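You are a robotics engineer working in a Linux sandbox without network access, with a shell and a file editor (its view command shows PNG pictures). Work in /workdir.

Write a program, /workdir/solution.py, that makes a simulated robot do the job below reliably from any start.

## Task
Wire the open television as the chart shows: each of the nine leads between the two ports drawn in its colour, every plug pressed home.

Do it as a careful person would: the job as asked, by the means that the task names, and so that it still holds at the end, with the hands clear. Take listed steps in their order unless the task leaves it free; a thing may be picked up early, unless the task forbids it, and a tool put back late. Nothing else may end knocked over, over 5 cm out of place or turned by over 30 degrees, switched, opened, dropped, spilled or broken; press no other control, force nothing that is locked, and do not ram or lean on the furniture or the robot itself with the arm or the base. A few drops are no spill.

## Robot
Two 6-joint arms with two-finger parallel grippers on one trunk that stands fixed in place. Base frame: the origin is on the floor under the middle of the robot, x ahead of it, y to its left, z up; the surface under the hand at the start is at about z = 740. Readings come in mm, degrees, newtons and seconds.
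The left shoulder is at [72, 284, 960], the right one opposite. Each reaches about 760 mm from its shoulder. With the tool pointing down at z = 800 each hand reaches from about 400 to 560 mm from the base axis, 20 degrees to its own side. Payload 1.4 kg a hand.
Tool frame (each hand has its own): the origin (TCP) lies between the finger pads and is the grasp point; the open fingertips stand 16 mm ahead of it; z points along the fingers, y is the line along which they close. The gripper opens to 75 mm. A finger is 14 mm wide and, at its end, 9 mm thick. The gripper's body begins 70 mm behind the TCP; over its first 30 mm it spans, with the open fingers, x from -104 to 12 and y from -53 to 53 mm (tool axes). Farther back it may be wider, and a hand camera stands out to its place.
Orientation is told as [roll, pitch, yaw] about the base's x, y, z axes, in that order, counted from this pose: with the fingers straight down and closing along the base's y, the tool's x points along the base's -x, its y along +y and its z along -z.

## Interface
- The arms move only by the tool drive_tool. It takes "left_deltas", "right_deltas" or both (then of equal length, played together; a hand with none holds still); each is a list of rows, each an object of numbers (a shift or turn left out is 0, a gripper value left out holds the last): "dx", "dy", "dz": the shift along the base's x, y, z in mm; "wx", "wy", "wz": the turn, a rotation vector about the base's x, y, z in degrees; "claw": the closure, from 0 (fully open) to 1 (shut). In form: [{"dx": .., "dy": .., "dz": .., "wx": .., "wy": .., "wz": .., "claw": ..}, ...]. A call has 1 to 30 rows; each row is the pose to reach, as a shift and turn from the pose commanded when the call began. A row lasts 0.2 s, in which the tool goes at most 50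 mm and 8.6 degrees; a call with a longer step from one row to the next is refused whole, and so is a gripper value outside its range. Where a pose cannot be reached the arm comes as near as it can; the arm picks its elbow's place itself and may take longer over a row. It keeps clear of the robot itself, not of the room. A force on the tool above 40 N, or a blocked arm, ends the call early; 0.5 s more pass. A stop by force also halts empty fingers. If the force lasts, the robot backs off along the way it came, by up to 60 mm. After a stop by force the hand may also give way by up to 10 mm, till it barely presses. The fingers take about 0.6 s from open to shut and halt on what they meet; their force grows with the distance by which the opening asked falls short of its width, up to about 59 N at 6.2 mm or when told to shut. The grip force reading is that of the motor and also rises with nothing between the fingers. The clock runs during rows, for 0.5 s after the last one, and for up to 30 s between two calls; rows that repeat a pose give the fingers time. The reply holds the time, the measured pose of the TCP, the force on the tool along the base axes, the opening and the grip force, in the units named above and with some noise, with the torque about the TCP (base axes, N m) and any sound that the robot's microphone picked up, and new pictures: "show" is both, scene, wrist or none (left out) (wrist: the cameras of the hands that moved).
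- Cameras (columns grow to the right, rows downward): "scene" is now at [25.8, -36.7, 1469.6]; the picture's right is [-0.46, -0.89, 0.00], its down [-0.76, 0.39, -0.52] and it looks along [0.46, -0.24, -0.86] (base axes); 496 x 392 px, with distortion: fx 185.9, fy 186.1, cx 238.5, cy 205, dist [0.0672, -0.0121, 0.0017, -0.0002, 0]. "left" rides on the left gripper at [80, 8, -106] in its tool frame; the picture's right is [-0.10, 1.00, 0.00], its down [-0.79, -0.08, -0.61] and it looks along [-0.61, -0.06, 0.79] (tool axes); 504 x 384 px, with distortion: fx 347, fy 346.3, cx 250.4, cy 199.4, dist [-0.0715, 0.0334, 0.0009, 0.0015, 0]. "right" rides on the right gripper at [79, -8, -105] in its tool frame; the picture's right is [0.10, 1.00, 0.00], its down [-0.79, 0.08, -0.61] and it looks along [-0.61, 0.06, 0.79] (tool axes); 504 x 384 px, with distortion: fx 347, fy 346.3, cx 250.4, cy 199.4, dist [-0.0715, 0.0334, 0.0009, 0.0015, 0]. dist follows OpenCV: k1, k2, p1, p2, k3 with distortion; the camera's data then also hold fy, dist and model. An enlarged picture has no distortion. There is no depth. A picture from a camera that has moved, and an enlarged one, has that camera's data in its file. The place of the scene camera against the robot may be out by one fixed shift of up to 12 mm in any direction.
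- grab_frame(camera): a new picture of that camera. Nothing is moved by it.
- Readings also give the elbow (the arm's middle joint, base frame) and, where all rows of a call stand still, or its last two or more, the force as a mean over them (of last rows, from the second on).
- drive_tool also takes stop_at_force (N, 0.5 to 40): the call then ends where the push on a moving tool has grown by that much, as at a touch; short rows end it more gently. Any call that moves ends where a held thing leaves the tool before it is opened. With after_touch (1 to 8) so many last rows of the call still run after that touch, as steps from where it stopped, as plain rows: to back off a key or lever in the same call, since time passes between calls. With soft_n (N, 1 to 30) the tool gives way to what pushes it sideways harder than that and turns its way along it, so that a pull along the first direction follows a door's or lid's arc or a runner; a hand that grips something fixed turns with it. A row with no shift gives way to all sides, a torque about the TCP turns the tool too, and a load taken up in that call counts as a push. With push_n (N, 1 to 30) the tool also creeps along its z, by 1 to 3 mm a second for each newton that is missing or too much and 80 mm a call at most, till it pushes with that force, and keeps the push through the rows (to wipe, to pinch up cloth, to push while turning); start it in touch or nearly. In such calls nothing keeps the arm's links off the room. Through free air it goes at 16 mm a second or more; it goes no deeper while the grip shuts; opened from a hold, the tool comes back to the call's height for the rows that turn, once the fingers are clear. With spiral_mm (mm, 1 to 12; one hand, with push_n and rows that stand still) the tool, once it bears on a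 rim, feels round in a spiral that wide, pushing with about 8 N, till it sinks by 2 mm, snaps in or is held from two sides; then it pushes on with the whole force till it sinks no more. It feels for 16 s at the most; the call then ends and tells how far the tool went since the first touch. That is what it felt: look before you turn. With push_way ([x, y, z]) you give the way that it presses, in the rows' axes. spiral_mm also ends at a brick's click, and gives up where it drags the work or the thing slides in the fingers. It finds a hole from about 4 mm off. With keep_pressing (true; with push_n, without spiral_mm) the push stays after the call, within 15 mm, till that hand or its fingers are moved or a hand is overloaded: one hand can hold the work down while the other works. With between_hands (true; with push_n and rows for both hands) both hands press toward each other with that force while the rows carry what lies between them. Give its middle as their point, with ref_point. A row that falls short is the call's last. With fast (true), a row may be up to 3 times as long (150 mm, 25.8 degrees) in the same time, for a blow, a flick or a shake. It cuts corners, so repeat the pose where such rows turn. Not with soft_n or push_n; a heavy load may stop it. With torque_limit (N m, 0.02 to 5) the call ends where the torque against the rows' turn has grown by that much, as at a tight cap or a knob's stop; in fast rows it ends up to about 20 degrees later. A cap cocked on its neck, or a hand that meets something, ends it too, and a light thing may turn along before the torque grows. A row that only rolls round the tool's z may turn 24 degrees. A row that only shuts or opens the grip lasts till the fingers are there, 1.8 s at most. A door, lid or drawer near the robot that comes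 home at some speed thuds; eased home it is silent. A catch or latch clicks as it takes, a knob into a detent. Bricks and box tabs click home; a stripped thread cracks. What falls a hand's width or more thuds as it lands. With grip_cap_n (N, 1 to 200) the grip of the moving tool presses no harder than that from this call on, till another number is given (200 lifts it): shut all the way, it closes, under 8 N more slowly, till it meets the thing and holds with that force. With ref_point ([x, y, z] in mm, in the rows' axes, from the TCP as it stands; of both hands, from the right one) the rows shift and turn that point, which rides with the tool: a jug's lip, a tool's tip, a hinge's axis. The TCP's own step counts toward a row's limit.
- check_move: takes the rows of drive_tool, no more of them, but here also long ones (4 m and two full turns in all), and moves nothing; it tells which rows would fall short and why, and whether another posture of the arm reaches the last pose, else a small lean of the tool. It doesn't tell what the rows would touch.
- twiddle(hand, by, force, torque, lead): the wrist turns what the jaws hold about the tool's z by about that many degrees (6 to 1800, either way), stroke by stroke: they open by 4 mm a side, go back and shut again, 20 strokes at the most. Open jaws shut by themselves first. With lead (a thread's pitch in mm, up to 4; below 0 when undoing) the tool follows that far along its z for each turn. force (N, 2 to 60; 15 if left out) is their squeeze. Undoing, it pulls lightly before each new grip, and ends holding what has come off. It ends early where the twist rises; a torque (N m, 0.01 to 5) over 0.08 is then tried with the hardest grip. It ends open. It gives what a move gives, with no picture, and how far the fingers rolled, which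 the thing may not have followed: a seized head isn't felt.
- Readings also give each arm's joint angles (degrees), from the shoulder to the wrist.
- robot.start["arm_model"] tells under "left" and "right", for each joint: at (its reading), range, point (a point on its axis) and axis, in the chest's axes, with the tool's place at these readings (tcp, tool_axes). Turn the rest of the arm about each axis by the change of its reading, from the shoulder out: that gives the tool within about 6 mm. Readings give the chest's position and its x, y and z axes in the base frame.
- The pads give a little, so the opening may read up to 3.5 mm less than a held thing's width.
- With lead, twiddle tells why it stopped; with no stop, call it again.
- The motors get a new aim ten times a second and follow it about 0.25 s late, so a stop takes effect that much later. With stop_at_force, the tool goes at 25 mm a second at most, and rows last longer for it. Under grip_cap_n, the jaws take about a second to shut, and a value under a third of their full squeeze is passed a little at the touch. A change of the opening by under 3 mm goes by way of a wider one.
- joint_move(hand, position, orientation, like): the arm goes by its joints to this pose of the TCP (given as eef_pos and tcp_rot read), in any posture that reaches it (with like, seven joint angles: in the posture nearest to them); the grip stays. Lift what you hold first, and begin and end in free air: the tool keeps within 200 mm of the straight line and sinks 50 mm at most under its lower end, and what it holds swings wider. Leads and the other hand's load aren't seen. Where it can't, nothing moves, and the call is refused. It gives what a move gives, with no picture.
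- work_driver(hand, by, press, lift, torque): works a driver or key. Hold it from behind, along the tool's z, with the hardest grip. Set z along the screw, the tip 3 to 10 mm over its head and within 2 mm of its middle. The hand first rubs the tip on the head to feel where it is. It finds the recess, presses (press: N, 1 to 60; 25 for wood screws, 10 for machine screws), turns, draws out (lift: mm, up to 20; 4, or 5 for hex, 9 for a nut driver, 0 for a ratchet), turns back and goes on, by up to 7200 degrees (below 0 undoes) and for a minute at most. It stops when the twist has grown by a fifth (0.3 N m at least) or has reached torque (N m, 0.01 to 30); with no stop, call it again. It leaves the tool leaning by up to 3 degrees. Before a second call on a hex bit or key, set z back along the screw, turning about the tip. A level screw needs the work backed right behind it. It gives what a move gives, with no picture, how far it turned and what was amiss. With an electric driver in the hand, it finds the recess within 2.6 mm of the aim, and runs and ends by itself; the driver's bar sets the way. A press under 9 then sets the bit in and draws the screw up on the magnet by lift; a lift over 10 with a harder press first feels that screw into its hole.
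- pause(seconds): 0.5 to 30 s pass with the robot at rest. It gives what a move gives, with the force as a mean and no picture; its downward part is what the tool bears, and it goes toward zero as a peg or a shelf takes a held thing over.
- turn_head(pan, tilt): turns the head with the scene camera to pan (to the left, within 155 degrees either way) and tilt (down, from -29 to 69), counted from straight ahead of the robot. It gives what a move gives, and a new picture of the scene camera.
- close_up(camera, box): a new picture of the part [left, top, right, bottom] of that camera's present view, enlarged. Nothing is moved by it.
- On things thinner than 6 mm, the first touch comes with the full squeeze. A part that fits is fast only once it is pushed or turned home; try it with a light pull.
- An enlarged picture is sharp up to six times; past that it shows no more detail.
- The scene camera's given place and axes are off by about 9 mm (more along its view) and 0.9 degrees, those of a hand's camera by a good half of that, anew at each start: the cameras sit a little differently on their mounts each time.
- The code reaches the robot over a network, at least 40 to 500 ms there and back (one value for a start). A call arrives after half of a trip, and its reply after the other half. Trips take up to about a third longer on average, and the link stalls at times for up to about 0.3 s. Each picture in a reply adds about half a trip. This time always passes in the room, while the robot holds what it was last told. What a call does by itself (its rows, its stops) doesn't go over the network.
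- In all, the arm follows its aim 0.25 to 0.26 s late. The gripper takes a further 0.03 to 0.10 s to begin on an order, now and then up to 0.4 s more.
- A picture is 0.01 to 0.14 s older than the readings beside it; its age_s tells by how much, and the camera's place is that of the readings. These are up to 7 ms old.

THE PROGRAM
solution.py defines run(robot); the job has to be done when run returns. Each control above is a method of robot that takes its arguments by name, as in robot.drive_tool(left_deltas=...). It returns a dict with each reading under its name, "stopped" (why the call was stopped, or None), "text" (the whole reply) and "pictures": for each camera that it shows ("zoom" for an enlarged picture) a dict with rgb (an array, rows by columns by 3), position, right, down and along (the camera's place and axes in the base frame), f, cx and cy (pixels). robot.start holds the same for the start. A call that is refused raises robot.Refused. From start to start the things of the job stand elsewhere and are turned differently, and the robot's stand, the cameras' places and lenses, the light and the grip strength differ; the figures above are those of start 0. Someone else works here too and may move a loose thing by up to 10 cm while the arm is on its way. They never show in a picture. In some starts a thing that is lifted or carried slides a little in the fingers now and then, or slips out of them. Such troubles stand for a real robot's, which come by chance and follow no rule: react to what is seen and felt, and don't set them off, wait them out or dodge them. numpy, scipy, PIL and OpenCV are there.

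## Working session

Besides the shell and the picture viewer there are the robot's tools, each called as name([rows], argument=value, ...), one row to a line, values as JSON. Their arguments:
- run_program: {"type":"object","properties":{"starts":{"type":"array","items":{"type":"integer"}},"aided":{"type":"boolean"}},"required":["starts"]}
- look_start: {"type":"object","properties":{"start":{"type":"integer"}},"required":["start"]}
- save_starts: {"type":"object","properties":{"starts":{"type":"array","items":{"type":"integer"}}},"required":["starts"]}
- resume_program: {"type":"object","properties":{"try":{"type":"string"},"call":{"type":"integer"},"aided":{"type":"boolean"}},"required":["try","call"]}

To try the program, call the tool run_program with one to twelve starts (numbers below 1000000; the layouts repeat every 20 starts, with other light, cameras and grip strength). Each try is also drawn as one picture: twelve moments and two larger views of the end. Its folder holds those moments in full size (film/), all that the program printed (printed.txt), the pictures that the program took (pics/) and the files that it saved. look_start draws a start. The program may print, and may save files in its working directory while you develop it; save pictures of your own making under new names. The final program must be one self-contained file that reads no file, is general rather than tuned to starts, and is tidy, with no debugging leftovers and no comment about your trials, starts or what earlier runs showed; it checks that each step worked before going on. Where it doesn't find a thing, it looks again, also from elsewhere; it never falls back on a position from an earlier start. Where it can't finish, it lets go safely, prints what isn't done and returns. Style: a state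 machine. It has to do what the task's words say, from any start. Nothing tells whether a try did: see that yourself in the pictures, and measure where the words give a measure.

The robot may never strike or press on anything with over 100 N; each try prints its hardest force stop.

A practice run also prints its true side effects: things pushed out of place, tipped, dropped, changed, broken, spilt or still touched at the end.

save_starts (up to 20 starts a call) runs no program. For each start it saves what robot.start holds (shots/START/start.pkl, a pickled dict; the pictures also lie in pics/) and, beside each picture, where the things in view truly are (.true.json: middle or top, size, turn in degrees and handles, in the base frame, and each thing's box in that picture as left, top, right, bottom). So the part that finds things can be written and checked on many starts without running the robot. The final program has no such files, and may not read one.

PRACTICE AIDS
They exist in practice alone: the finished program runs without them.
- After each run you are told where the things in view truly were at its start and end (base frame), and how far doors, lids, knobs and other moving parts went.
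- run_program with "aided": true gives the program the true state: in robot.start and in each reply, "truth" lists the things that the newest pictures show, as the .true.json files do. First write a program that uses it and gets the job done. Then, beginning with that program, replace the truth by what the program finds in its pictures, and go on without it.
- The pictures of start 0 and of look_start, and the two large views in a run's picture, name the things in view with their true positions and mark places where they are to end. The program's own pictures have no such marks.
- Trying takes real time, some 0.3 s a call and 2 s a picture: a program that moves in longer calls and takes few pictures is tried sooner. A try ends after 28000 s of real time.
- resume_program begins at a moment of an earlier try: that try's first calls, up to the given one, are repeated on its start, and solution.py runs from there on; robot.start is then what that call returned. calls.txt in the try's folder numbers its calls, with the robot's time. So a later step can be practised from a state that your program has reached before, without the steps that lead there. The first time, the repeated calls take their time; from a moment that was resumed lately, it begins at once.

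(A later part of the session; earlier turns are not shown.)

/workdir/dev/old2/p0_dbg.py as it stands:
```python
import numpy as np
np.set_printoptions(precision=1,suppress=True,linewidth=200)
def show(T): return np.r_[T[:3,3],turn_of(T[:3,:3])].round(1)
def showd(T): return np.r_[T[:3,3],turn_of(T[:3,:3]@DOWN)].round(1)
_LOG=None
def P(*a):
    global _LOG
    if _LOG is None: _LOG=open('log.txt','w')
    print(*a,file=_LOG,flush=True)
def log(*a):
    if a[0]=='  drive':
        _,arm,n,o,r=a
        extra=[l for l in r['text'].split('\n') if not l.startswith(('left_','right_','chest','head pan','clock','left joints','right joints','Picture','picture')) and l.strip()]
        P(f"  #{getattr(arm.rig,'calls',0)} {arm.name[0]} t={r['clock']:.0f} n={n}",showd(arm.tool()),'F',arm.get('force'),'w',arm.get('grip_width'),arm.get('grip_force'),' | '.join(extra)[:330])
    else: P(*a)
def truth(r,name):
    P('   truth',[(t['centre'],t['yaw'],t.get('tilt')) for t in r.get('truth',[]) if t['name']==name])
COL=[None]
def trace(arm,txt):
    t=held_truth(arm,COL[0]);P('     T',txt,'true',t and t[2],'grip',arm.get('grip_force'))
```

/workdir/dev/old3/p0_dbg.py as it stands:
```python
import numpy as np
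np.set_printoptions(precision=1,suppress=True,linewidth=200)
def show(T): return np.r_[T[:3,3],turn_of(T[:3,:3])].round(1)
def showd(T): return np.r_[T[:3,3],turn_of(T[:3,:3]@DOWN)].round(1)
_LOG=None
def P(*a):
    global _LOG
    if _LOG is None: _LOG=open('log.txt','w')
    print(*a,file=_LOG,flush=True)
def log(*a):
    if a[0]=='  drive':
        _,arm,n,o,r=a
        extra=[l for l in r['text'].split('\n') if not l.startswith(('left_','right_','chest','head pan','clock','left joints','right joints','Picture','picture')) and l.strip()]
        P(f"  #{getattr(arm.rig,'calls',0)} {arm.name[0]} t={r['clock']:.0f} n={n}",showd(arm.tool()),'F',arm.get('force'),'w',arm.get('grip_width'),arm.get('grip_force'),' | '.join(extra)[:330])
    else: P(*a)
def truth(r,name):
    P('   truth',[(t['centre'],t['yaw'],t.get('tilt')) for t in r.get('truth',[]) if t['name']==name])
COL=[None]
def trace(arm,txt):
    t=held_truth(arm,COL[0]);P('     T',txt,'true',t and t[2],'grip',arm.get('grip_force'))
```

```bash
cd /workdir/dev; wc -l p*.py; cat p0_dbg.py p1_geom.py
```

```text
   36 p0_dbg.py
  268 p1_geom.py
  138 p2_tv.py
  182 p3_plug.py
  102 p4_hand.py
  217 p5_arm.py
  245 p6_work.py
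  154 p7_job.py
    6 p8_dbg.py
   30 pd.py
   16 plate.py
   18 plate2.py
   12 plot.py
 1424 total
import numpy as np,pickle
np.set_printoptions(precision=1,suppress=True,linewidth=200)
def show(T): return np.r_[T[:3,3],turn_of(T[:3,:3])].round(1)
def showd(T): return np.r_[T[:3,3],turn_of(T[:3,:3]@DOWN)].round(1)
_LOG=None;_N=[0];_TRUTH=[[]]
def P(*a):
    global _LOG
    if _LOG is None: _LOG=open('log.txt','w')
    print(*[round(float(v),2) if isinstance(v,(float,np.floating)) else v for v in a],file=_LOG,flush=True)
def log(*a):
    if a[0]=='  drive':
        _,arm,n,o,r=a
        extra=[l for l in r['text'].split('\n') if not l.startswith(('left_','right_','chest','head pan','clock','left joints','right joints','Picture','picture','force stops so far')) and l.strip()]
        P(f"  #{_N[0]} {arm.name[0]} t={r['clock']:.0f} n={n}",showd(arm.tool()),'F',arm.get('force'),'w',arm.get('grip_width'),' | '.join(extra)[:330])
    else: P(*a)
def trs(col): return [(np.round(t['centre'],1).tolist(),t['yaw'],t.get('tilt')) for t in _TRUTH[0] if t['name']==col+' plug']
def near_truth(arm,col):
    ts=trs(col);p=arm.read()[:3,3]
    return min(ts,key=lambda t:norm(t[0]-p)) if ts else None
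def dbg_truth(rig,lead,tag): P('  truth',tag,trs(lead.colour))
def dbg_keep(arm,pic,tag,lead,T,share,guess=None,socket=None):
    t=near_truth(arm,lead.colour);tool=arm.tool()
    import cv2
    pickle.dump(dict(n=_N[0],tag=tag,col=lead.colour,w=lead.width,P=T,share=share,guess=guess,socket=socket,T=pic.T,tool=tool,mount=arm.mount,held=arm.held,base=arm.rig.base,truth=t,opening=float(arm.get('grip_width')),f=pic.f,c=pic.c,mask=cv2.imencode('.png',pic.mask)[1]),open(f'k{_N[0]:04d}{tag}.pkl','wb'))
    if tag=='held': W=tool@T;P('  held',_N[0],'a',angle_of(T),'grip',apply(T,GRIP_POINT),'moved',show(inv(guess)@T)[:3],'sh',share,'tilt',np.degrees(np.arccos(-W[2,2])),'true',t and t[2])
    elif tag=='slot': P('  slot',_N[0],T[:3,3],'sh',share)
    else: P('  '+tag,_N[0],T[:3,3],'tilt',np.degrees(np.arccos(-T[2,2])),'hd',heading(T[:3,2]),'moved',None if guess is None else show(inv(guess)@T),'sh',share,'true',t and t[2])
def dbg_look(arm,tag,lead,socket):
    pic=arm.look(np.vstack([mouth(socket)+lattice([-9,9],[-13,13],[0]),round_plug(arm.plug(),3)]));dbg_keep(arm,pic,tag,lead,arm.plug(),0,None,socket)
def dbg_over(rig): rig.look(lattice([-40,250],[-250,340],[0]))
ONLY=None
def dbg_choose(job):
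    global _SEED
    _SEED=int(job.rig.robot.start['pictures']['scene']['rgb'].astype(int).sum())
    if ONLY: keep=ONLY(_SEED);job.leads=[l for l in job.leads if l.colour in keep]
    P('base',show(inv(job.rig.base)),'mounts',job.left.mount_share,job.right.mount_share,[l.colour for l in job.leads])
import copy

import cv2
import numpy as np
from scipy.optimize import linear_sum_assignment
from scipy.sparse import coo_matrix
from scipy.sparse.csgraph import dijkstra
from scipy.spatial.transform import Rotation

# ---------------------------------------------------------------- geometry
# Poses are 4 x 4 matrices; lengths are in mm and angles in degrees.

UP = np.array([0.0, 0.0, 1.0])


def pose(p=(0, 0, 0), R=None):
    T = np.eye(4)
    T[:3, 3] = p
    if R is not None:
        T[:3, :3] = R
    return T


def turn(vector):
    """The rotation matrix of a rotation vector."""
    return Rotation.from_rotvec(np.radians(vector)).as_matrix()


def turn_of(R):
    return np.degrees(Rotation.from_matrix(R).as_rotvec())


def rx(a):
    c, s = np.cos(np.radians(a)), np.sin(np.radians(a))
    return np.array([[1, 0, 0], [0, c, -s], [0, s, c]])


def ry(a):
    c, s = np.cos(np.radians(a)), np.sin(np.radians(a))
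    return np.array([[c, 0, s], [0, 1, 0], [-s, 0, c]])


def rz(a):
    c, s = np.cos(np.radians(a)), np.sin(np.radians(a))
    return np.array([[c, -s, 0], [s, c, 0], [0, 0, 1]])


def inv(T):
    return pose(-T[:3, :3].T @ T[:3, 3], T[:3, :3].T)


def apply(T, points):
    return np.asarray(points, float) @ T[:3, :3].T + T[:3, 3]


def norm(v):
    return np.linalg.norm(v, axis=-1)


def unit(v):
    v = np.asarray(v, float)
    return v / np.maximum(norm(v), 1e-9)[..., None]


def heading(v):
    return np.degrees(np.arctan2(v[1], v[0]))


def wrap(a):
    return (a + 180) % 360 - 180


def lattice(*axes):
    """All combinations of the given values, one to a row."""
    return np.stack(np.meshgrid(*axes, indexing="ij"), -1).reshape(-1, len(axes)).astype(float)


def span(reach, step):
    return np.arange(-round(reach / step), round(reach / step) + 1) * step


def nudge(x, about):
    """The motion that shifts by x[:3] and turns by x[3:] about a point."""
    R = turn(x[3:])
    return pose(about - R @ about + x[:3], R)


def lifted(T, height):
    return pose(height * UP) @ T


def backed(T, distance):
    return T @ pose(-distance * UP)


def blend(a, b, k):
    """The pose that lies the share k of the way from a to b."""
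    return pose((1 - k) * a[:3, 3] + k * b[:3, 3], turn(k * turn_of(b[:3, :3] @ a[:3, :3].T)) @ a[:3, :3])


class Picture:
    """A picture with its camera, whose pose is T."""

    def __init__(self, data):
        self.rgb = np.asarray(data["rgb"])
        self.size = np.array(self.rgb.shape[1::-1])
        axes = np.column_stack([data["right"], data["down"], data["along"]])
        self.T = pose(data["position"], Rotation.from_matrix(axes).as_matrix())
        self.f = np.array([data["f"], data.get("fy", data["f"])], float)
        self.c = np.array([data["cx"], data["cy"]], float)
        self.dist = np.array(data.get("dist", np.zeros(5)), float)
        self.log = np.log(cv2.GaussianBlur(self.rgb.astype(np.float32), (0, 0), 0.7) + 12)
        self.mask = np.zeros(self.rgb.shape[:2], np.uint8)

    @property
    def eye(self):
        return self.T[:3, 3]

    def project(self, points):
        q = (np.asarray(points, float) - self.eye) @ self.T[:3, :3]
        depth = np.maximum(q[..., 2], 1e-3)
        x, y = np.clip(q[..., 0] / depth, -2, 2), np.clip(q[..., 1] / depth, -2, 2)
        if self.dist.any():
            k1, k2, p1, p2, k3 = self.dist
            r = x * x + y * y
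            g = 1 + r * (k1 + r * (k2 + r * k3))
            x, y = x * g + 2 * p1 * x * y + p2 * (r + 2 * x * x), y * g + p1 * (r + 2 * y * y) + 2 * p2 * x * y
        return np.stack([x, y], -1) * self.f + self.c

    def rays(self, pixels):
        xy = (np.asarray(pixels, float).reshape(-1, 2) - self.c) / self.f
        if self.dist.any():
            xy = cv2.undistortPointsIter(xy[:, None], np.eye(3), self.dist, None, None, (3, 30, 1e-8))[:, 0]
        return unit(np.c_[xy, np.ones(len(xy))] @ self.T[:3, :3].T)

    def on_plane(self, pixels, frame, z):
        """Where the pixels' rays meet the level z of a frame, in that frame."""
        eye, rays = apply(inv(frame), self.eye), self.rays(pixels) @ frame[:3, :3]
        return eye + rays * ((z - eye[2]) / np.minimum(rays[:, 2:], -1e-3))

    def inside(self, uv, margin=0):
        return ((uv >= margin) & (uv <= self.size - 1 - margin)).all(-1)

    def hide(self, points, margin=0):
        """Marks what lies behind the convex body of these points as not to be used."""
        hull = cv2.convexHull(np.round(self.project(points)).astype(np.int32))
        cv2.fillConvexPoly(self.mask, hull, 1)
        if margin:
            cv2.polylines(self.mask, [hull], True, 1, 2 * margin)

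    def shows(self, uv, margin=0):
        return self.inside(uv, margin) & (sample(self.mask, uv) == 0)


def sample(image, uv):
    """The image's values at pixels of any array shape."""
    flat = np.asarray(uv, np.float32).reshape(-1, 2)
    count, width = len(flat), 1024
    flat = np.concatenate([flat, np.zeros((-count % width or width, 2), np.float32)]).reshape(-1, width, 2)
    out = cv2.remap(image, flat, None, cv2.INTER_LINEAR, borderMode=cv2.BORDER_REPLICATE)
    return out.reshape(-1, *image.shape[2:])[:count].reshape(uv.shape[:-1] + image.shape[2:])


class Edges:
    """Points on a model's edges: place, tangent, outward direction and the step in log colour from outside to inside."""

    def __init__(self):
        self.rows = []

    def line(self, a, b, out, step, gap, trim=0.0):
        a, b = np.array(a, float), np.array(b, float)
        length = norm(b - a) - 2 * trim
        count = max(int(round(length / gap)), 1)
        for k in range(count):
            along = trim + length * (k + 0.5) / count
            self.rows.append(np.r_[a + unit(b - a) * along, unit(b - a), out, step])

    def rectangle(self, x0, x1, y0, y1, z, step, gap, trim):
        self.line((x0, y0, z), (x0, y1, z), (-1, 0, 0), step, gap, trim)
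        self.line((x1, y0, z), (x1, y1, z), (1, 0, 0), step, gap, trim)
        self.line((x0, y0, z), (x1, y0, z), (0, -1, 0), step, gap, trim)
        self.line((x0, y1, z), (x1, y1, z), (0, 1, 0), step, gap, trim)

    def done(self):
        return np.array(self.rows)


def edge_pixels(pic, T, edges):
    """The pixels of a model's edge points and their outward normals in the picture."""
    P = apply(T, edges[:, :3])
    uv = pic.project(P)
    along = unit(pic.project(P + 0.2 * edges[:, 3:6] @ T[:3, :3].T) - uv)
    normal = along[:, ::-1] * [1, -1]
    outward = pic.project(P + 0.2 * edges[:, 6:9] @ T[:3, :3].T) - uv
    return uv, normal * np.where((normal * outward).sum(1) < 0, -1, 1)[:, None]


def contrast(change, step):
    """How strongly a change of log colour goes the expected way; with a step of zero, any way counts."""
    return np.where(step.any(-1), (change * step).sum(-1), 0.5 * norm(change))


def seek_edges(pic, uv, normal, step, reach):
    """Looks along each normal for the expected colour step. Gives the offset in pixels and the step's strength."""
    offsets = np.arange(-reach - 2, reach + 3.0)
    side = normal[:, None, ::-1] * [1, -1]
    line = uv[:, None] + offsets[None, :, None] * normal[:, None]
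    colours = sum(sample(pic.log, line + k * side) for k in (-1, 0, 1)) / 3
    slope = contrast(colours[:, :-2] - colours[:, 2:], step[:, None])
    near = 1 - 0.5 * (offsets[2:-2] / (reach + 1)) ** 2
    peak = (slope[:, 1:-1] >= slope[:, :-2]) & (slope[:, 1:-1] >= slope[:, 2:])
    best = (np.where(peak, np.sqrt(np.maximum(slope[:, 1:-1], 0)), 0) * near).argmax(1)
    rows = np.arange(len(uv))
    a, b, c = slope[rows, best], slope[rows, best + 1], slope[rows, best + 2]
    fine = np.clip(0.5 * (a - c) / np.minimum(a - 2 * b + c, -1e-6), -0.5, 0.5)
    return offsets[best + 2] + fine, np.where(peak[rows, best], b, 0)


def score_shifts(pic, T, edges, shifts, gap, cap=0.3, toll=0.0):
    """How many of a model's edge points fit the picture at each shift of its pose T, less a toll for each that shows.

    The colours are probed a gap of pixels to both sides, and their contrast counts up to the cap.
    """
    normal = edge_pixels(pic, T, edges)[1]
    uv = pic.project(apply(T, edges[:, :3]) + shifts[:, None])
    change = sample(pic.log, uv - gap * normal) - sample(pic.log, uv + gap * normal)
    return ((np.clip(contrast(change, edges[:, 9:12]) / cap, -1, 1) - toll) * pic.shows(uv)).sum(1)


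def leeway(shifts, turns, ray=None, depth=0.0):
    """How far a pose may be from its guess, as a covariance; along a ray, if one is given, only by the depth."""
    spread = np.diag(np.r_[shifts, turns] ** 2.0)
    if ray is not None:
        along = np.outer(ray, ray)
        spread[:3, :3] = (np.eye(3) - along) @ spread[:3, :3] @ (np.eye(3) - along) + depth ** 2 * along
    return spread + 1e-6 * np.eye(6)


def fit_edges(pics, edges, T, spread, reaches, about, prior=None, floor=0.06):
    """Moves a model's pose T till its edges lie on those of the pictures. Gives the pose and the share that fits.

    spread: the leeway from the prior, in the model's axes and with turns about a point.
    """
    about, prior = np.array(about, float), T if prior is None else prior
    pull, share = np.linalg.inv(spread), 0.0
    for reach in reaches:
        rows = []
        for pic in pics:
            uv, normal = edge_pixels(pic, T, edges)
            use = pic.shows(uv, 3)
            if use.any():
                uv, normal, part = uv[use], normal[use], edges[use]
                moved = [pic.project(apply(T @ nudge(d, about), part[:, :3])) for d in 0.05 * np.eye(6)]
                slopes = [((m - uv) * normal).sum(1) / 0.05 for m in moved]
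                rows += list(np.column_stack([*seek_edges(pic, uv, normal, part[:, 9:12], reach), *slopes]))
        if len(rows) < 6:
            return T, 0.0
        miss, strength, J = np.split(np.array(rows), [1, 2], axis=1)
        miss, weight = miss[:, 0], np.clip(strength[:, 0] / floor - 1, 0, 1)
        away = inv(prior) @ T
        away = np.r_[apply(away, about) - about, turn_of(away[:3, :3])]
        x, noise = np.zeros(6), max(reach / 2.5, 1.0)
        for scale in (2.0, 1.4, 1.0, 0.7, 0.5, 0.5):
            w = weight / (1 + ((miss - J @ x) / (scale * noise)) ** 2) ** 2 / noise ** 2
            x = np.linalg.solve(J.T @ (J * w[:, None]) + pull, J.T @ (w * miss) - pull @ away)
        T = T @ nudge(x, about)
        share = float((weight * (abs(miss - J @ x) < 1.5 * noise)).mean())
    return T, share
```

```bash
cd /workdir/dev; cat p2_tv.py p3_plug.py
```

```text
# ---------------------------------------------------------------- the television
# The set's frame: x away from its speakers' edge, y along that edge, z = 0 at the ports' tops.

BOARD_Z = -11.5
GREEN, AMBER, BLUE = (-0.45, 0.75, -0.3), (0.55, 0.15, -0.7), (-0.55, -0.15, 0.7)
BLACK, WHITE = (-0.33, -0.33, -0.33), (0.33, 0.33, 0.33)
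BOARDS = [  # x from, x to, y from, y to, z, colour against the chassis
    (54.2, 184.2, -54, 116, BOARD_Z, GREEN),
    (54, 184.5, 155.8, 306, BOARD_Z, AMBER),
    (201, 229.5, 222.6, 279, BOARD_Z, WHITE),
    (200.5, 230.5, 56, 186, BOARD_Z, GREEN),
    (201.5, 230.3, -69, -19, BOARD_Z, BLUE),
    (92, 176.4, -94, -70, BOARD_Z, AMBER),
    (-17, 9, 62, 114, BOARD_Z, GREEN),
    (-19.2, 19.2, -88.2, 16, -13.5, BLACK),
    (-19.2, 19.2, 153.8, 258, -13.5, BLACK),
    (-16.3, 16.3, 268.5, 324.5, -13.5, BLACK),
]
SOCKETS = np.array([  # x, y and the width of the plug that fits
    (0, 0, 11), (-4, 80, 11), (0, 170, 11), (0, 286, 14), (70, 6, 11), (70, 52, 11),
    (70, 98, 11), (70, 284, 14), (104, -36, 14), (124, 98, 18), (124, 174, 18), (152, -82, 14),
    (168, -6, 14), (168, 58, 18), (166, 284, 11), (215, -50, 14), (215, 128, 18), (215, 244, 11),
], float)
SLOT_DEPTH, SLOT_PLAY = 5.6, 2.4  # a slot's size along x; how much narrower than its plug's body it is


def board_edges():
    edges = Edges()
    for *outline, colour in BOARDS:
        edges.rectangle(*outline, colour, gap=7, trim=3)
    return edges.done()


def slot_edges(sockets, gap=2.5):
    edges = Edges()
    for x, y, width in sockets:
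        a, b = SLOT_DEPTH / 2 + 0.25, (width - SLOT_PLAY) / 2 + 0.25
        edges.rectangle(x - a, x + a, y - b, y + b, 0, BLACK, gap, trim=0.8)
    return edges.done()


SET_MIDDLE = np.array([105, 116, BOARD_Z])
SET_CORNERS = lattice([-35, 245], [-108, 340], [-49, 0])
BOARD_EDGES = board_edges()
SET_EDGES = np.vstack([BOARD_EDGES, slot_edges(SOCKETS)])


def search_set(pic, T, reach, yaws, cell=2.0):
    """Slides and turns the set in its own plane to where the boards' colours fit best. Gives the score and the pose."""
    low, high = np.array([-25.0, -100.0]), np.array([237.0, 330.0])
    shape = tuple(((high - low) / cell).astype(int))
    model = np.zeros((*shape, 3), np.float32)
    for x0, x1, y0, y1, _, colour in BOARDS:
        (i0, j0), (i1, j1) = np.round((np.array([[x0, y0], [x1, y1]]) - low) / cell).astype(int)
        model[i0:i1, j0:j1] = colour

    def detail(image):
        return cv2.GaussianBlur(image, (0, 0), 1) - cv2.GaussianBlur(image, (0, 0), 5)

    model, pad = detail(model), int(reach / cell)
    i, j = np.meshgrid(np.arange(-pad, shape[0] + pad), np.arange(-pad, shape[1] + pad), indexing="ij")
    grid = np.dstack([low[0] + (i + 0.5) * cell, low[1] + (j + 0.5) * cell, np.full(i.shape, BOARD_Z)])
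    best = -np.inf, T
    for yaw in yaws:
        turned = T @ nudge(np.array([0, 0, 0, 0, 0, yaw], float), SET_MIDDLE)
        uv = pic.project(apply(turned, grid))
        seen = pic.shows(uv).astype(np.uint8)
        flat = np.clip(detail(sample(pic.log, uv)), -0.2, 0.2) * cv2.erode(seen, np.ones((5, 5), np.uint8))[..., None]
        score = cv2.matchTemplate(flat, model, cv2.TM_CCORR)
        a, b = np.unravel_index(score.argmax(), score.shape)
        if score[a, b] > best[0]:
            best = score[a, b], turned @ pose([(a - pad) * cell, (b - pad) * cell, 0])
    return best


def locate_set(pic, T, reach, spread):
    """The set's pose from one picture and a guess T, with the share of its edges that fit."""
    start = search_set(pic, T, reach, span(6, 3))[1] if reach else T
    about = pic.on_plane(pic.c * [1, 0.7], start, 0)[0]
    rough = fit_edges([pic], BOARD_EDGES, start, spread, (12, 8, 5), about)[0]
    return fit_edges([pic], SET_EDGES, rough, spread, (4, 3, 2), about, prior=start)


def find_set(pic):
    """The set's pose in the base frame from a wide picture of the table, with the share of its edges that fit."""
    tries = [search_set(pic, pose([300, 200 * k, 789], rz(45 * k)), 300, span(20, 5), 5.0) for k in (-1, 0, 1)]
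    return locate_set(pic, max(tries, key=lambda found: found[0])[1], 0, leeway((20, 20, 4), (1, 1, 5)))


def find_chart(pic):
    """Where the chart's drawing would hang if it were as large as the set, from a wide picture in the set's frame."""
    pic.hide(SET_CORNERS)
    tries = []
    for distance, yaw in lattice(850 * 1.07 ** np.arange(6), [-12, 0, 12]):
        middle = pic.eye + distance * unit(np.array([450, -50, 80]) - pic.eye)
        tries.append(search_set(pic, pose(middle, rz(yaw) @ ry(-60)) @ pose(-SET_MIDDLE), 400, [0], 5.0))
    return max(tries, key=lambda found: found[0])[1]


def read_chart(pic, T):
    """The two sockets of each colour from an enlarged picture of the chart near the pose T, or None."""
    edges = BOARD_EDGES.copy()
    edges[:, 2] = BOARD_Z
    T, share = fit_edges([pic], edges, T, leeway((30, 30, 80), (12, 12, 8)), (14, 10, 7, 5, 3, 3), SET_MIDDLE)
    spots = np.c_[SOCKETS[:, :2], np.full(len(SOCKETS), BOARD_Z)]
    uv = pic.project(apply(T, spots[:, None] + lattice(span(2, 1), span(3, 1), [0])))
    grey = sample(pic.log, pic.project(apply(T, lattice([36], np.arange(-80, 320, 10), [BOARD_Z]))))
    seen = np.median(sample(pic.log, uv), 1) - chroma(np.median(grey, 0))
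    names = list(COLOURS) * 2
    cost = np.array([unlikeness(seen, name) for name in names])
    order = linear_sum_assignment(cost)[1]
    pairs = {name: (order[k], order[k + len(COLOURS)]) for k, name in enumerate(COLOURS)}
    log("chart", share, cost[np.arange(len(names)), order].max())
    if share > 0.6 and pic.inside(uv).all() and all(SOCKETS[a, 2] == SOCKETS[b, 2] for a, b in pairs.values()):
        return pairs
    return None


CHASSIS = (-27, 237, -100, 332, -18)  # x from, x to, y from, y to, top
TRAY_Z = -44.0
PARTS = np.array([  # what stands up from the boards
    (100, 136, 16, 48, 1), (163, 177, 197, 238, 3), (100, 136, 212, 243, 3), (109, 131, 273, 295, -3),
    (64, 76, 173, 212, 3), (65, 77, 231, 253, -2), (135, 161, -50, -30, -4),
] + [(x - 6.5, x + 6.5, y - w / 2 - 1, y + w / 2 + 1, 0) for x, y, w in SOCKETS])
FLOORS = np.array([CHASSIS] + [board[:5] for board in BOARDS])


def top_of(boxes, points, margin=0.0):
    """The height of the highest box under each point."""
    x, y = np.asarray(points)[..., 0, None], np.asarray(points)[..., 1, None]
    over = (x > boxes[:, 0] - margin) & (x < boxes[:, 1] + margin) & (y > boxes[:, 2] - margin) & (y < boxes[:, 3] + margin)
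    return np.where(over, boxes[:, 4], TRAY_Z).max(-1)


def mouth(socket):
    return SOCKETS[socket] * [1, 1, 0]


# ---------------------------------------------------------------- leads and their plugs
# A plug's frame: the origin at the tip of its tongue, z the way it goes in, y along its width.

TONGUE, PLUG_LENGTH, PLUG_THICKNESS, CABLE = 7.5, 24.2, 9.0, 202.0
BODY = np.array([0, 0, -16.0])  # the middle of a plug's body
COLOURS = {
    "yellow": (230, 200, 33), "blue": (52, 91, 197), "brown": (118, 68, 46),
    "green": (50, 155, 66), "white": (232, 230, 222), "pink": (229, 113, 159),
    "purple": (127, 61, 177), "red": (204, 49, 42), "orange": (233, 116, 33),
}
CELL = 1.5  # the size of a cell in the maps on which leads are sought


class Lead:
    """A lead and its two sockets, the nearer one first."""

    def __init__(self, colour, sockets):
        self.colour, self.width = colour, SOCKETS[sockets[0], 2]
        self.sockets = sorted(sockets, key=lambda socket: SOCKETS[socket, :2] @ [1, -0.01])
        self.seated, self.setbacks = [], 0


def chroma(log):
    return log - np.mean(log, axis=-1, keepdims=True)


def hue_of(colour):
    """The direction in log colour in which a lead stands out."""
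    return np.array(WHITE) if colour == "white" else unit(chroma(np.log(np.array(COLOURS[colour]) + 12.0)))


def unlikeness(log, colour):
    """How far log colours are from a lead's colour, in light, shade or glare."""
    least = np.inf
    for gain, glare in lattice(0.8 ** np.arange(-1, 6), [0, 25, 55]):
        shade = np.log(np.minimum(gain * (np.array(COLOURS[colour]) + glare), 255) + 12).astype(np.float32)
        least = np.minimum(least, norm(log - shade) + 0.08 * abs(np.log(gain / 0.8)) + glare * (1.5 - gain) / 500)
    return least


def likeness(log, colour):
    """How much each point of a log colour image looks like a lead of this colour, from 0 to 1."""
    if colour == "white":
        light = np.uint8(np.clip(40 * log.mean(-1), 0, 255))
        brighter = (light.astype(np.float32) - cv2.medianBlur(light, 41)) / 40
        return np.float32(np.clip(brighter / 0.16 - 0.3, 0, 1) * np.clip(2 - norm(chroma(log)) / 0.15, 0, 1))
    own = unlikeness(log, colour)
    rival = np.min([unlikeness(log, other) for other in COLOURS if other != colour], 0)
    return np.float32(np.clip(0.5 + (rival - own) / 0.25, 0, 1) * np.clip((0.75 - own) / 0.3, 0, 1))


def plug_pose(tip, yaw, tilt):
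    """A plug's pose. At a tilt of 0 it points down, at -90 along the heading yaw."""
    return pose(tip, rz(yaw) @ ry(tilt) @ DOWN)


def spot_plugs(like, grid, width, count):
    """The likeliest plugs on a map of likeness, whose cells lie at the grid's points: score and pose."""
    u, v = np.meshgrid(span(39, CELL), span(39, CELL), indexing="ij")

    def mean_over(part):
        return cv2.filter2D(like, -1, np.float32(part / part.sum()), borderType=cv2.BORDER_CONSTANT)

    yaws, scores = np.arange(0, 360, 10), []
    for yaw in yaws:
        along, across, _ = np.tensordot(rz(-yaw), [u, v, 0 * u], 1)
        body = mean_over((abs(along) < 8) & (abs(across) < width / 2))
        cable = mean_over((along < -13) & (along > -36) & (abs(across) < 2))
        beside = (along < 10) & (along > -36) & (abs(abs(across) - np.where(along > -12, width / 2 + 7, 8)) < 2.5)
        around = mean_over(beside | (abs(along - 22) < 3) & (abs(across) < width / 2 + 3))
        scores.append(np.minimum(body, 0.45 + cable) + 0.3 * np.minimum(cable, body) - 1.5 * around)
    best, turned, found = np.max(scores, 0), np.argmax(scores, 0), []
    for _ in range(count):
        at = np.unravel_index(best.argmax(), best.shape)
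        found.append((best[at], plug_pose(grid[at], yaws[turned[at]], -90) @ pose(-BODY)))
        best[norm(grid - grid[at]) < 25] = -1
    return found


def cheapest_ways(cost, ends):
    """The cells on the cheapest way over a map from each of these cells to each earlier one."""
    index = np.arange(cost.size).reshape(cost.shape)
    links = [(index[1:], index[:-1], 1), (index[:, 1:], index[:, :-1], 1),
             (index[1:, 1:], index[:-1, :-1], 1.41), (index[1:, :-1], index[:-1, 1:], 1.41)]
    a, b, length = np.hstack([[one.ravel(), other.ravel(), np.full(one.size, step)] for one, other, step in links])
    a, b = a.astype(int), b.astype(int)
    graph = coo_matrix((length * (cost.flat[a] + cost.flat[b]), (a, b)), (cost.size, cost.size)).tocsr()
    before = dijkstra(graph, False, ends, return_predecessors=True)[1]
    for i in range(len(ends)):
        for j in range(i):
            way = [ends[j]]
            while way[-1] != ends[i]:
                way.append(before[i, way[-1]])
            yield i, j, np.array(way)


def find_lead(pic, lead, middle, reach):
    """Seeks a lead that lies on the level of a point, within reach of it. Gives a score and its two plugs' poses."""
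    offsets = span(reach, CELL)
    points = middle + lattice(offsets, offsets, [0])
    grid = points.reshape(len(offsets), len(offsets), 3)
    uv = pic.project(grid)
    like = likeness(sample(pic.log, uv), lead.colour) * pic.shows(uv)
    scores, plugs = zip(*spot_plugs(like, grid, lead.width, 8))
    ends = [norm(points - apply(plug, [0, 0, -PLUG_LENGTH])).argmin() for plug in plugs]
    best = -np.inf, None
    for i, j, way in cheapest_ways(1.25 - like, ends):
        length = norm(np.diff(points[np.r_[way[::8], way[-1]]], axis=0)).sum()
        slack = length - norm(points[way[0]] - points[way[-1]])
        score = (scores[i] + scores[j]) / 2 + like.flat[way].mean() - abs(length - CABLE) / 60 - min(slack / 100, 0.5)
        if score > best[0]:
            best = score, (plugs[i], plugs[j])
    return best


def slab(x, y, z, bevel=0.0):
    """The corners of a level rectangle about the z axis, with its corners cut off."""
    return np.vstack([lattice([-x, x], [bevel - y, y - bevel], [z]), lattice([bevel - x, x - bevel], [-y, y], [z])])


def plug_parts(width):
    """The corners of a plug's body, collar and tongue."""
    x, y = PLUG_THICKNESS / 2, width / 2
    body = np.vstack([slab(x - 0.8, y - 0.8, -7.5), slab(x, y, -8.3, 0.8), slab(x, y, -23.4, 0.8), slab(x - 0.8, y - 0.8, -24.2)])
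    collar = np.vstack([slab(x + 0.35, y + 0.35, -21.2, 0.3), slab(x + 0.35, y + 0.35, -23.0, 0.3)])
    tongue = np.vstack([slab(2.32, y - 1.28, -7.5), slab(2.32, y - 1.28, -1.35), slab(1.47, y - 2.13, 0)])
    return body, collar, tongue


def plug_edges(pic, T, lead, gap=1.0):
    """The outline of a plug as the picture's camera sees it at the pose T."""
    eye = apply(inv(T), pic.eye)
    parts = plug_parts(lead.width)
    pixels = [pic.project(apply(T, part)).astype(np.float32) for part in parts]
    rings = [cv2.convexHull(uv, returnPoints=False)[:, 0] for uv in pixels]
    from_behind = eye[2] < -TONGUE
    covers = ([1] if from_behind else [1, 2], [0], [0] if from_behind else [])
    hue, rows = hue_of(lead.colour), []
    for k, (part, ring) in enumerate(zip(parts, rings)):
        for a, b in zip(part[ring], part[np.roll(ring, -1)]):
            count = int(norm(b - a) / gap - 0.2)
            out = unit(np.cross(b - a, a - eye))
            out = out * np.sign(out @ (a - part.mean(0)))
            for point in a + np.outer(np.arange(count) + 0.5, b - a) / max(count, 1):
                uv = pic.project(apply(T, point))
                within = [cv2.pointPolygonTest(pixels[j][rings[j]], tuple(uv), False) > 0 for j in range(3)]
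                if any(within[j] for j in covers[k]) or (point[2] < -20 and abs(point[1]) < 2.5):
                    continue
                step = hue if k < 2 else -hue * within[0]
                if lead.colour == "white" and (k == 2 or within[2]):
                    step = np.zeros(3)
                rows.append(np.r_[point, unit(b - a), out, step])
    side = np.sign(eye[0])
    if INNER and eye[2] < -PLUG_LENGTH - 20 and abs(eye[0]) > 20:
        for y in np.arange(1.2 - lead.width / 2, lead.width / 2 - 1, gap):
            rows.append(np.r_[side * INNER[0], y, INNER[1], 0, 1, 0, 0, 0, -1, 0, 0, 0])
    return np.array(rows)


def fit_plug(pics, lead, guesses, shifts, spread):
    """Tries each pose at each shift in pictures from one place, and refines the best. Gives the pose and its fit (0 to 1)."""
    scale = pics[0].f[0] / norm(guesses[0][:3, 3] - pics[0].eye)

    def evidence(T, shifts, gap):
        edges = plug_edges(pics[0], T, lead, gap)
        return gap * np.mean([score_shifts(pic, T, edges, shifts, max(GAPK * gap * scale, 1.2), CAP, TOLL) for pic in pics], 0)

    ranked = []
    for T in guesses:
        score = evidence(T, shifts, 1.5)
        ranked.append((score.max(), pose(shifts[score.argmax()]) @ T))
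    fits = []
    for _, start in sorted(ranked, key=lambda item: -item[0])[:4]:
        T = start
        for reach in (1.2, 0.7, 0.35):
            edges = plug_edges(pics[0], T, lead)
            T, share = fit_edges(pics, edges, T, spread, [max(round(reach * scale), 2)] * 2, BODY, start, 0.04)
        fits.append((evidence(T, np.zeros((1, 3)), 0.5)[0], T, share))
    return max(fits, key=lambda fit: fit[0])[1:]
GAPK,CAP,TOLL,INNER=0.5,0.3,0.2,0
```

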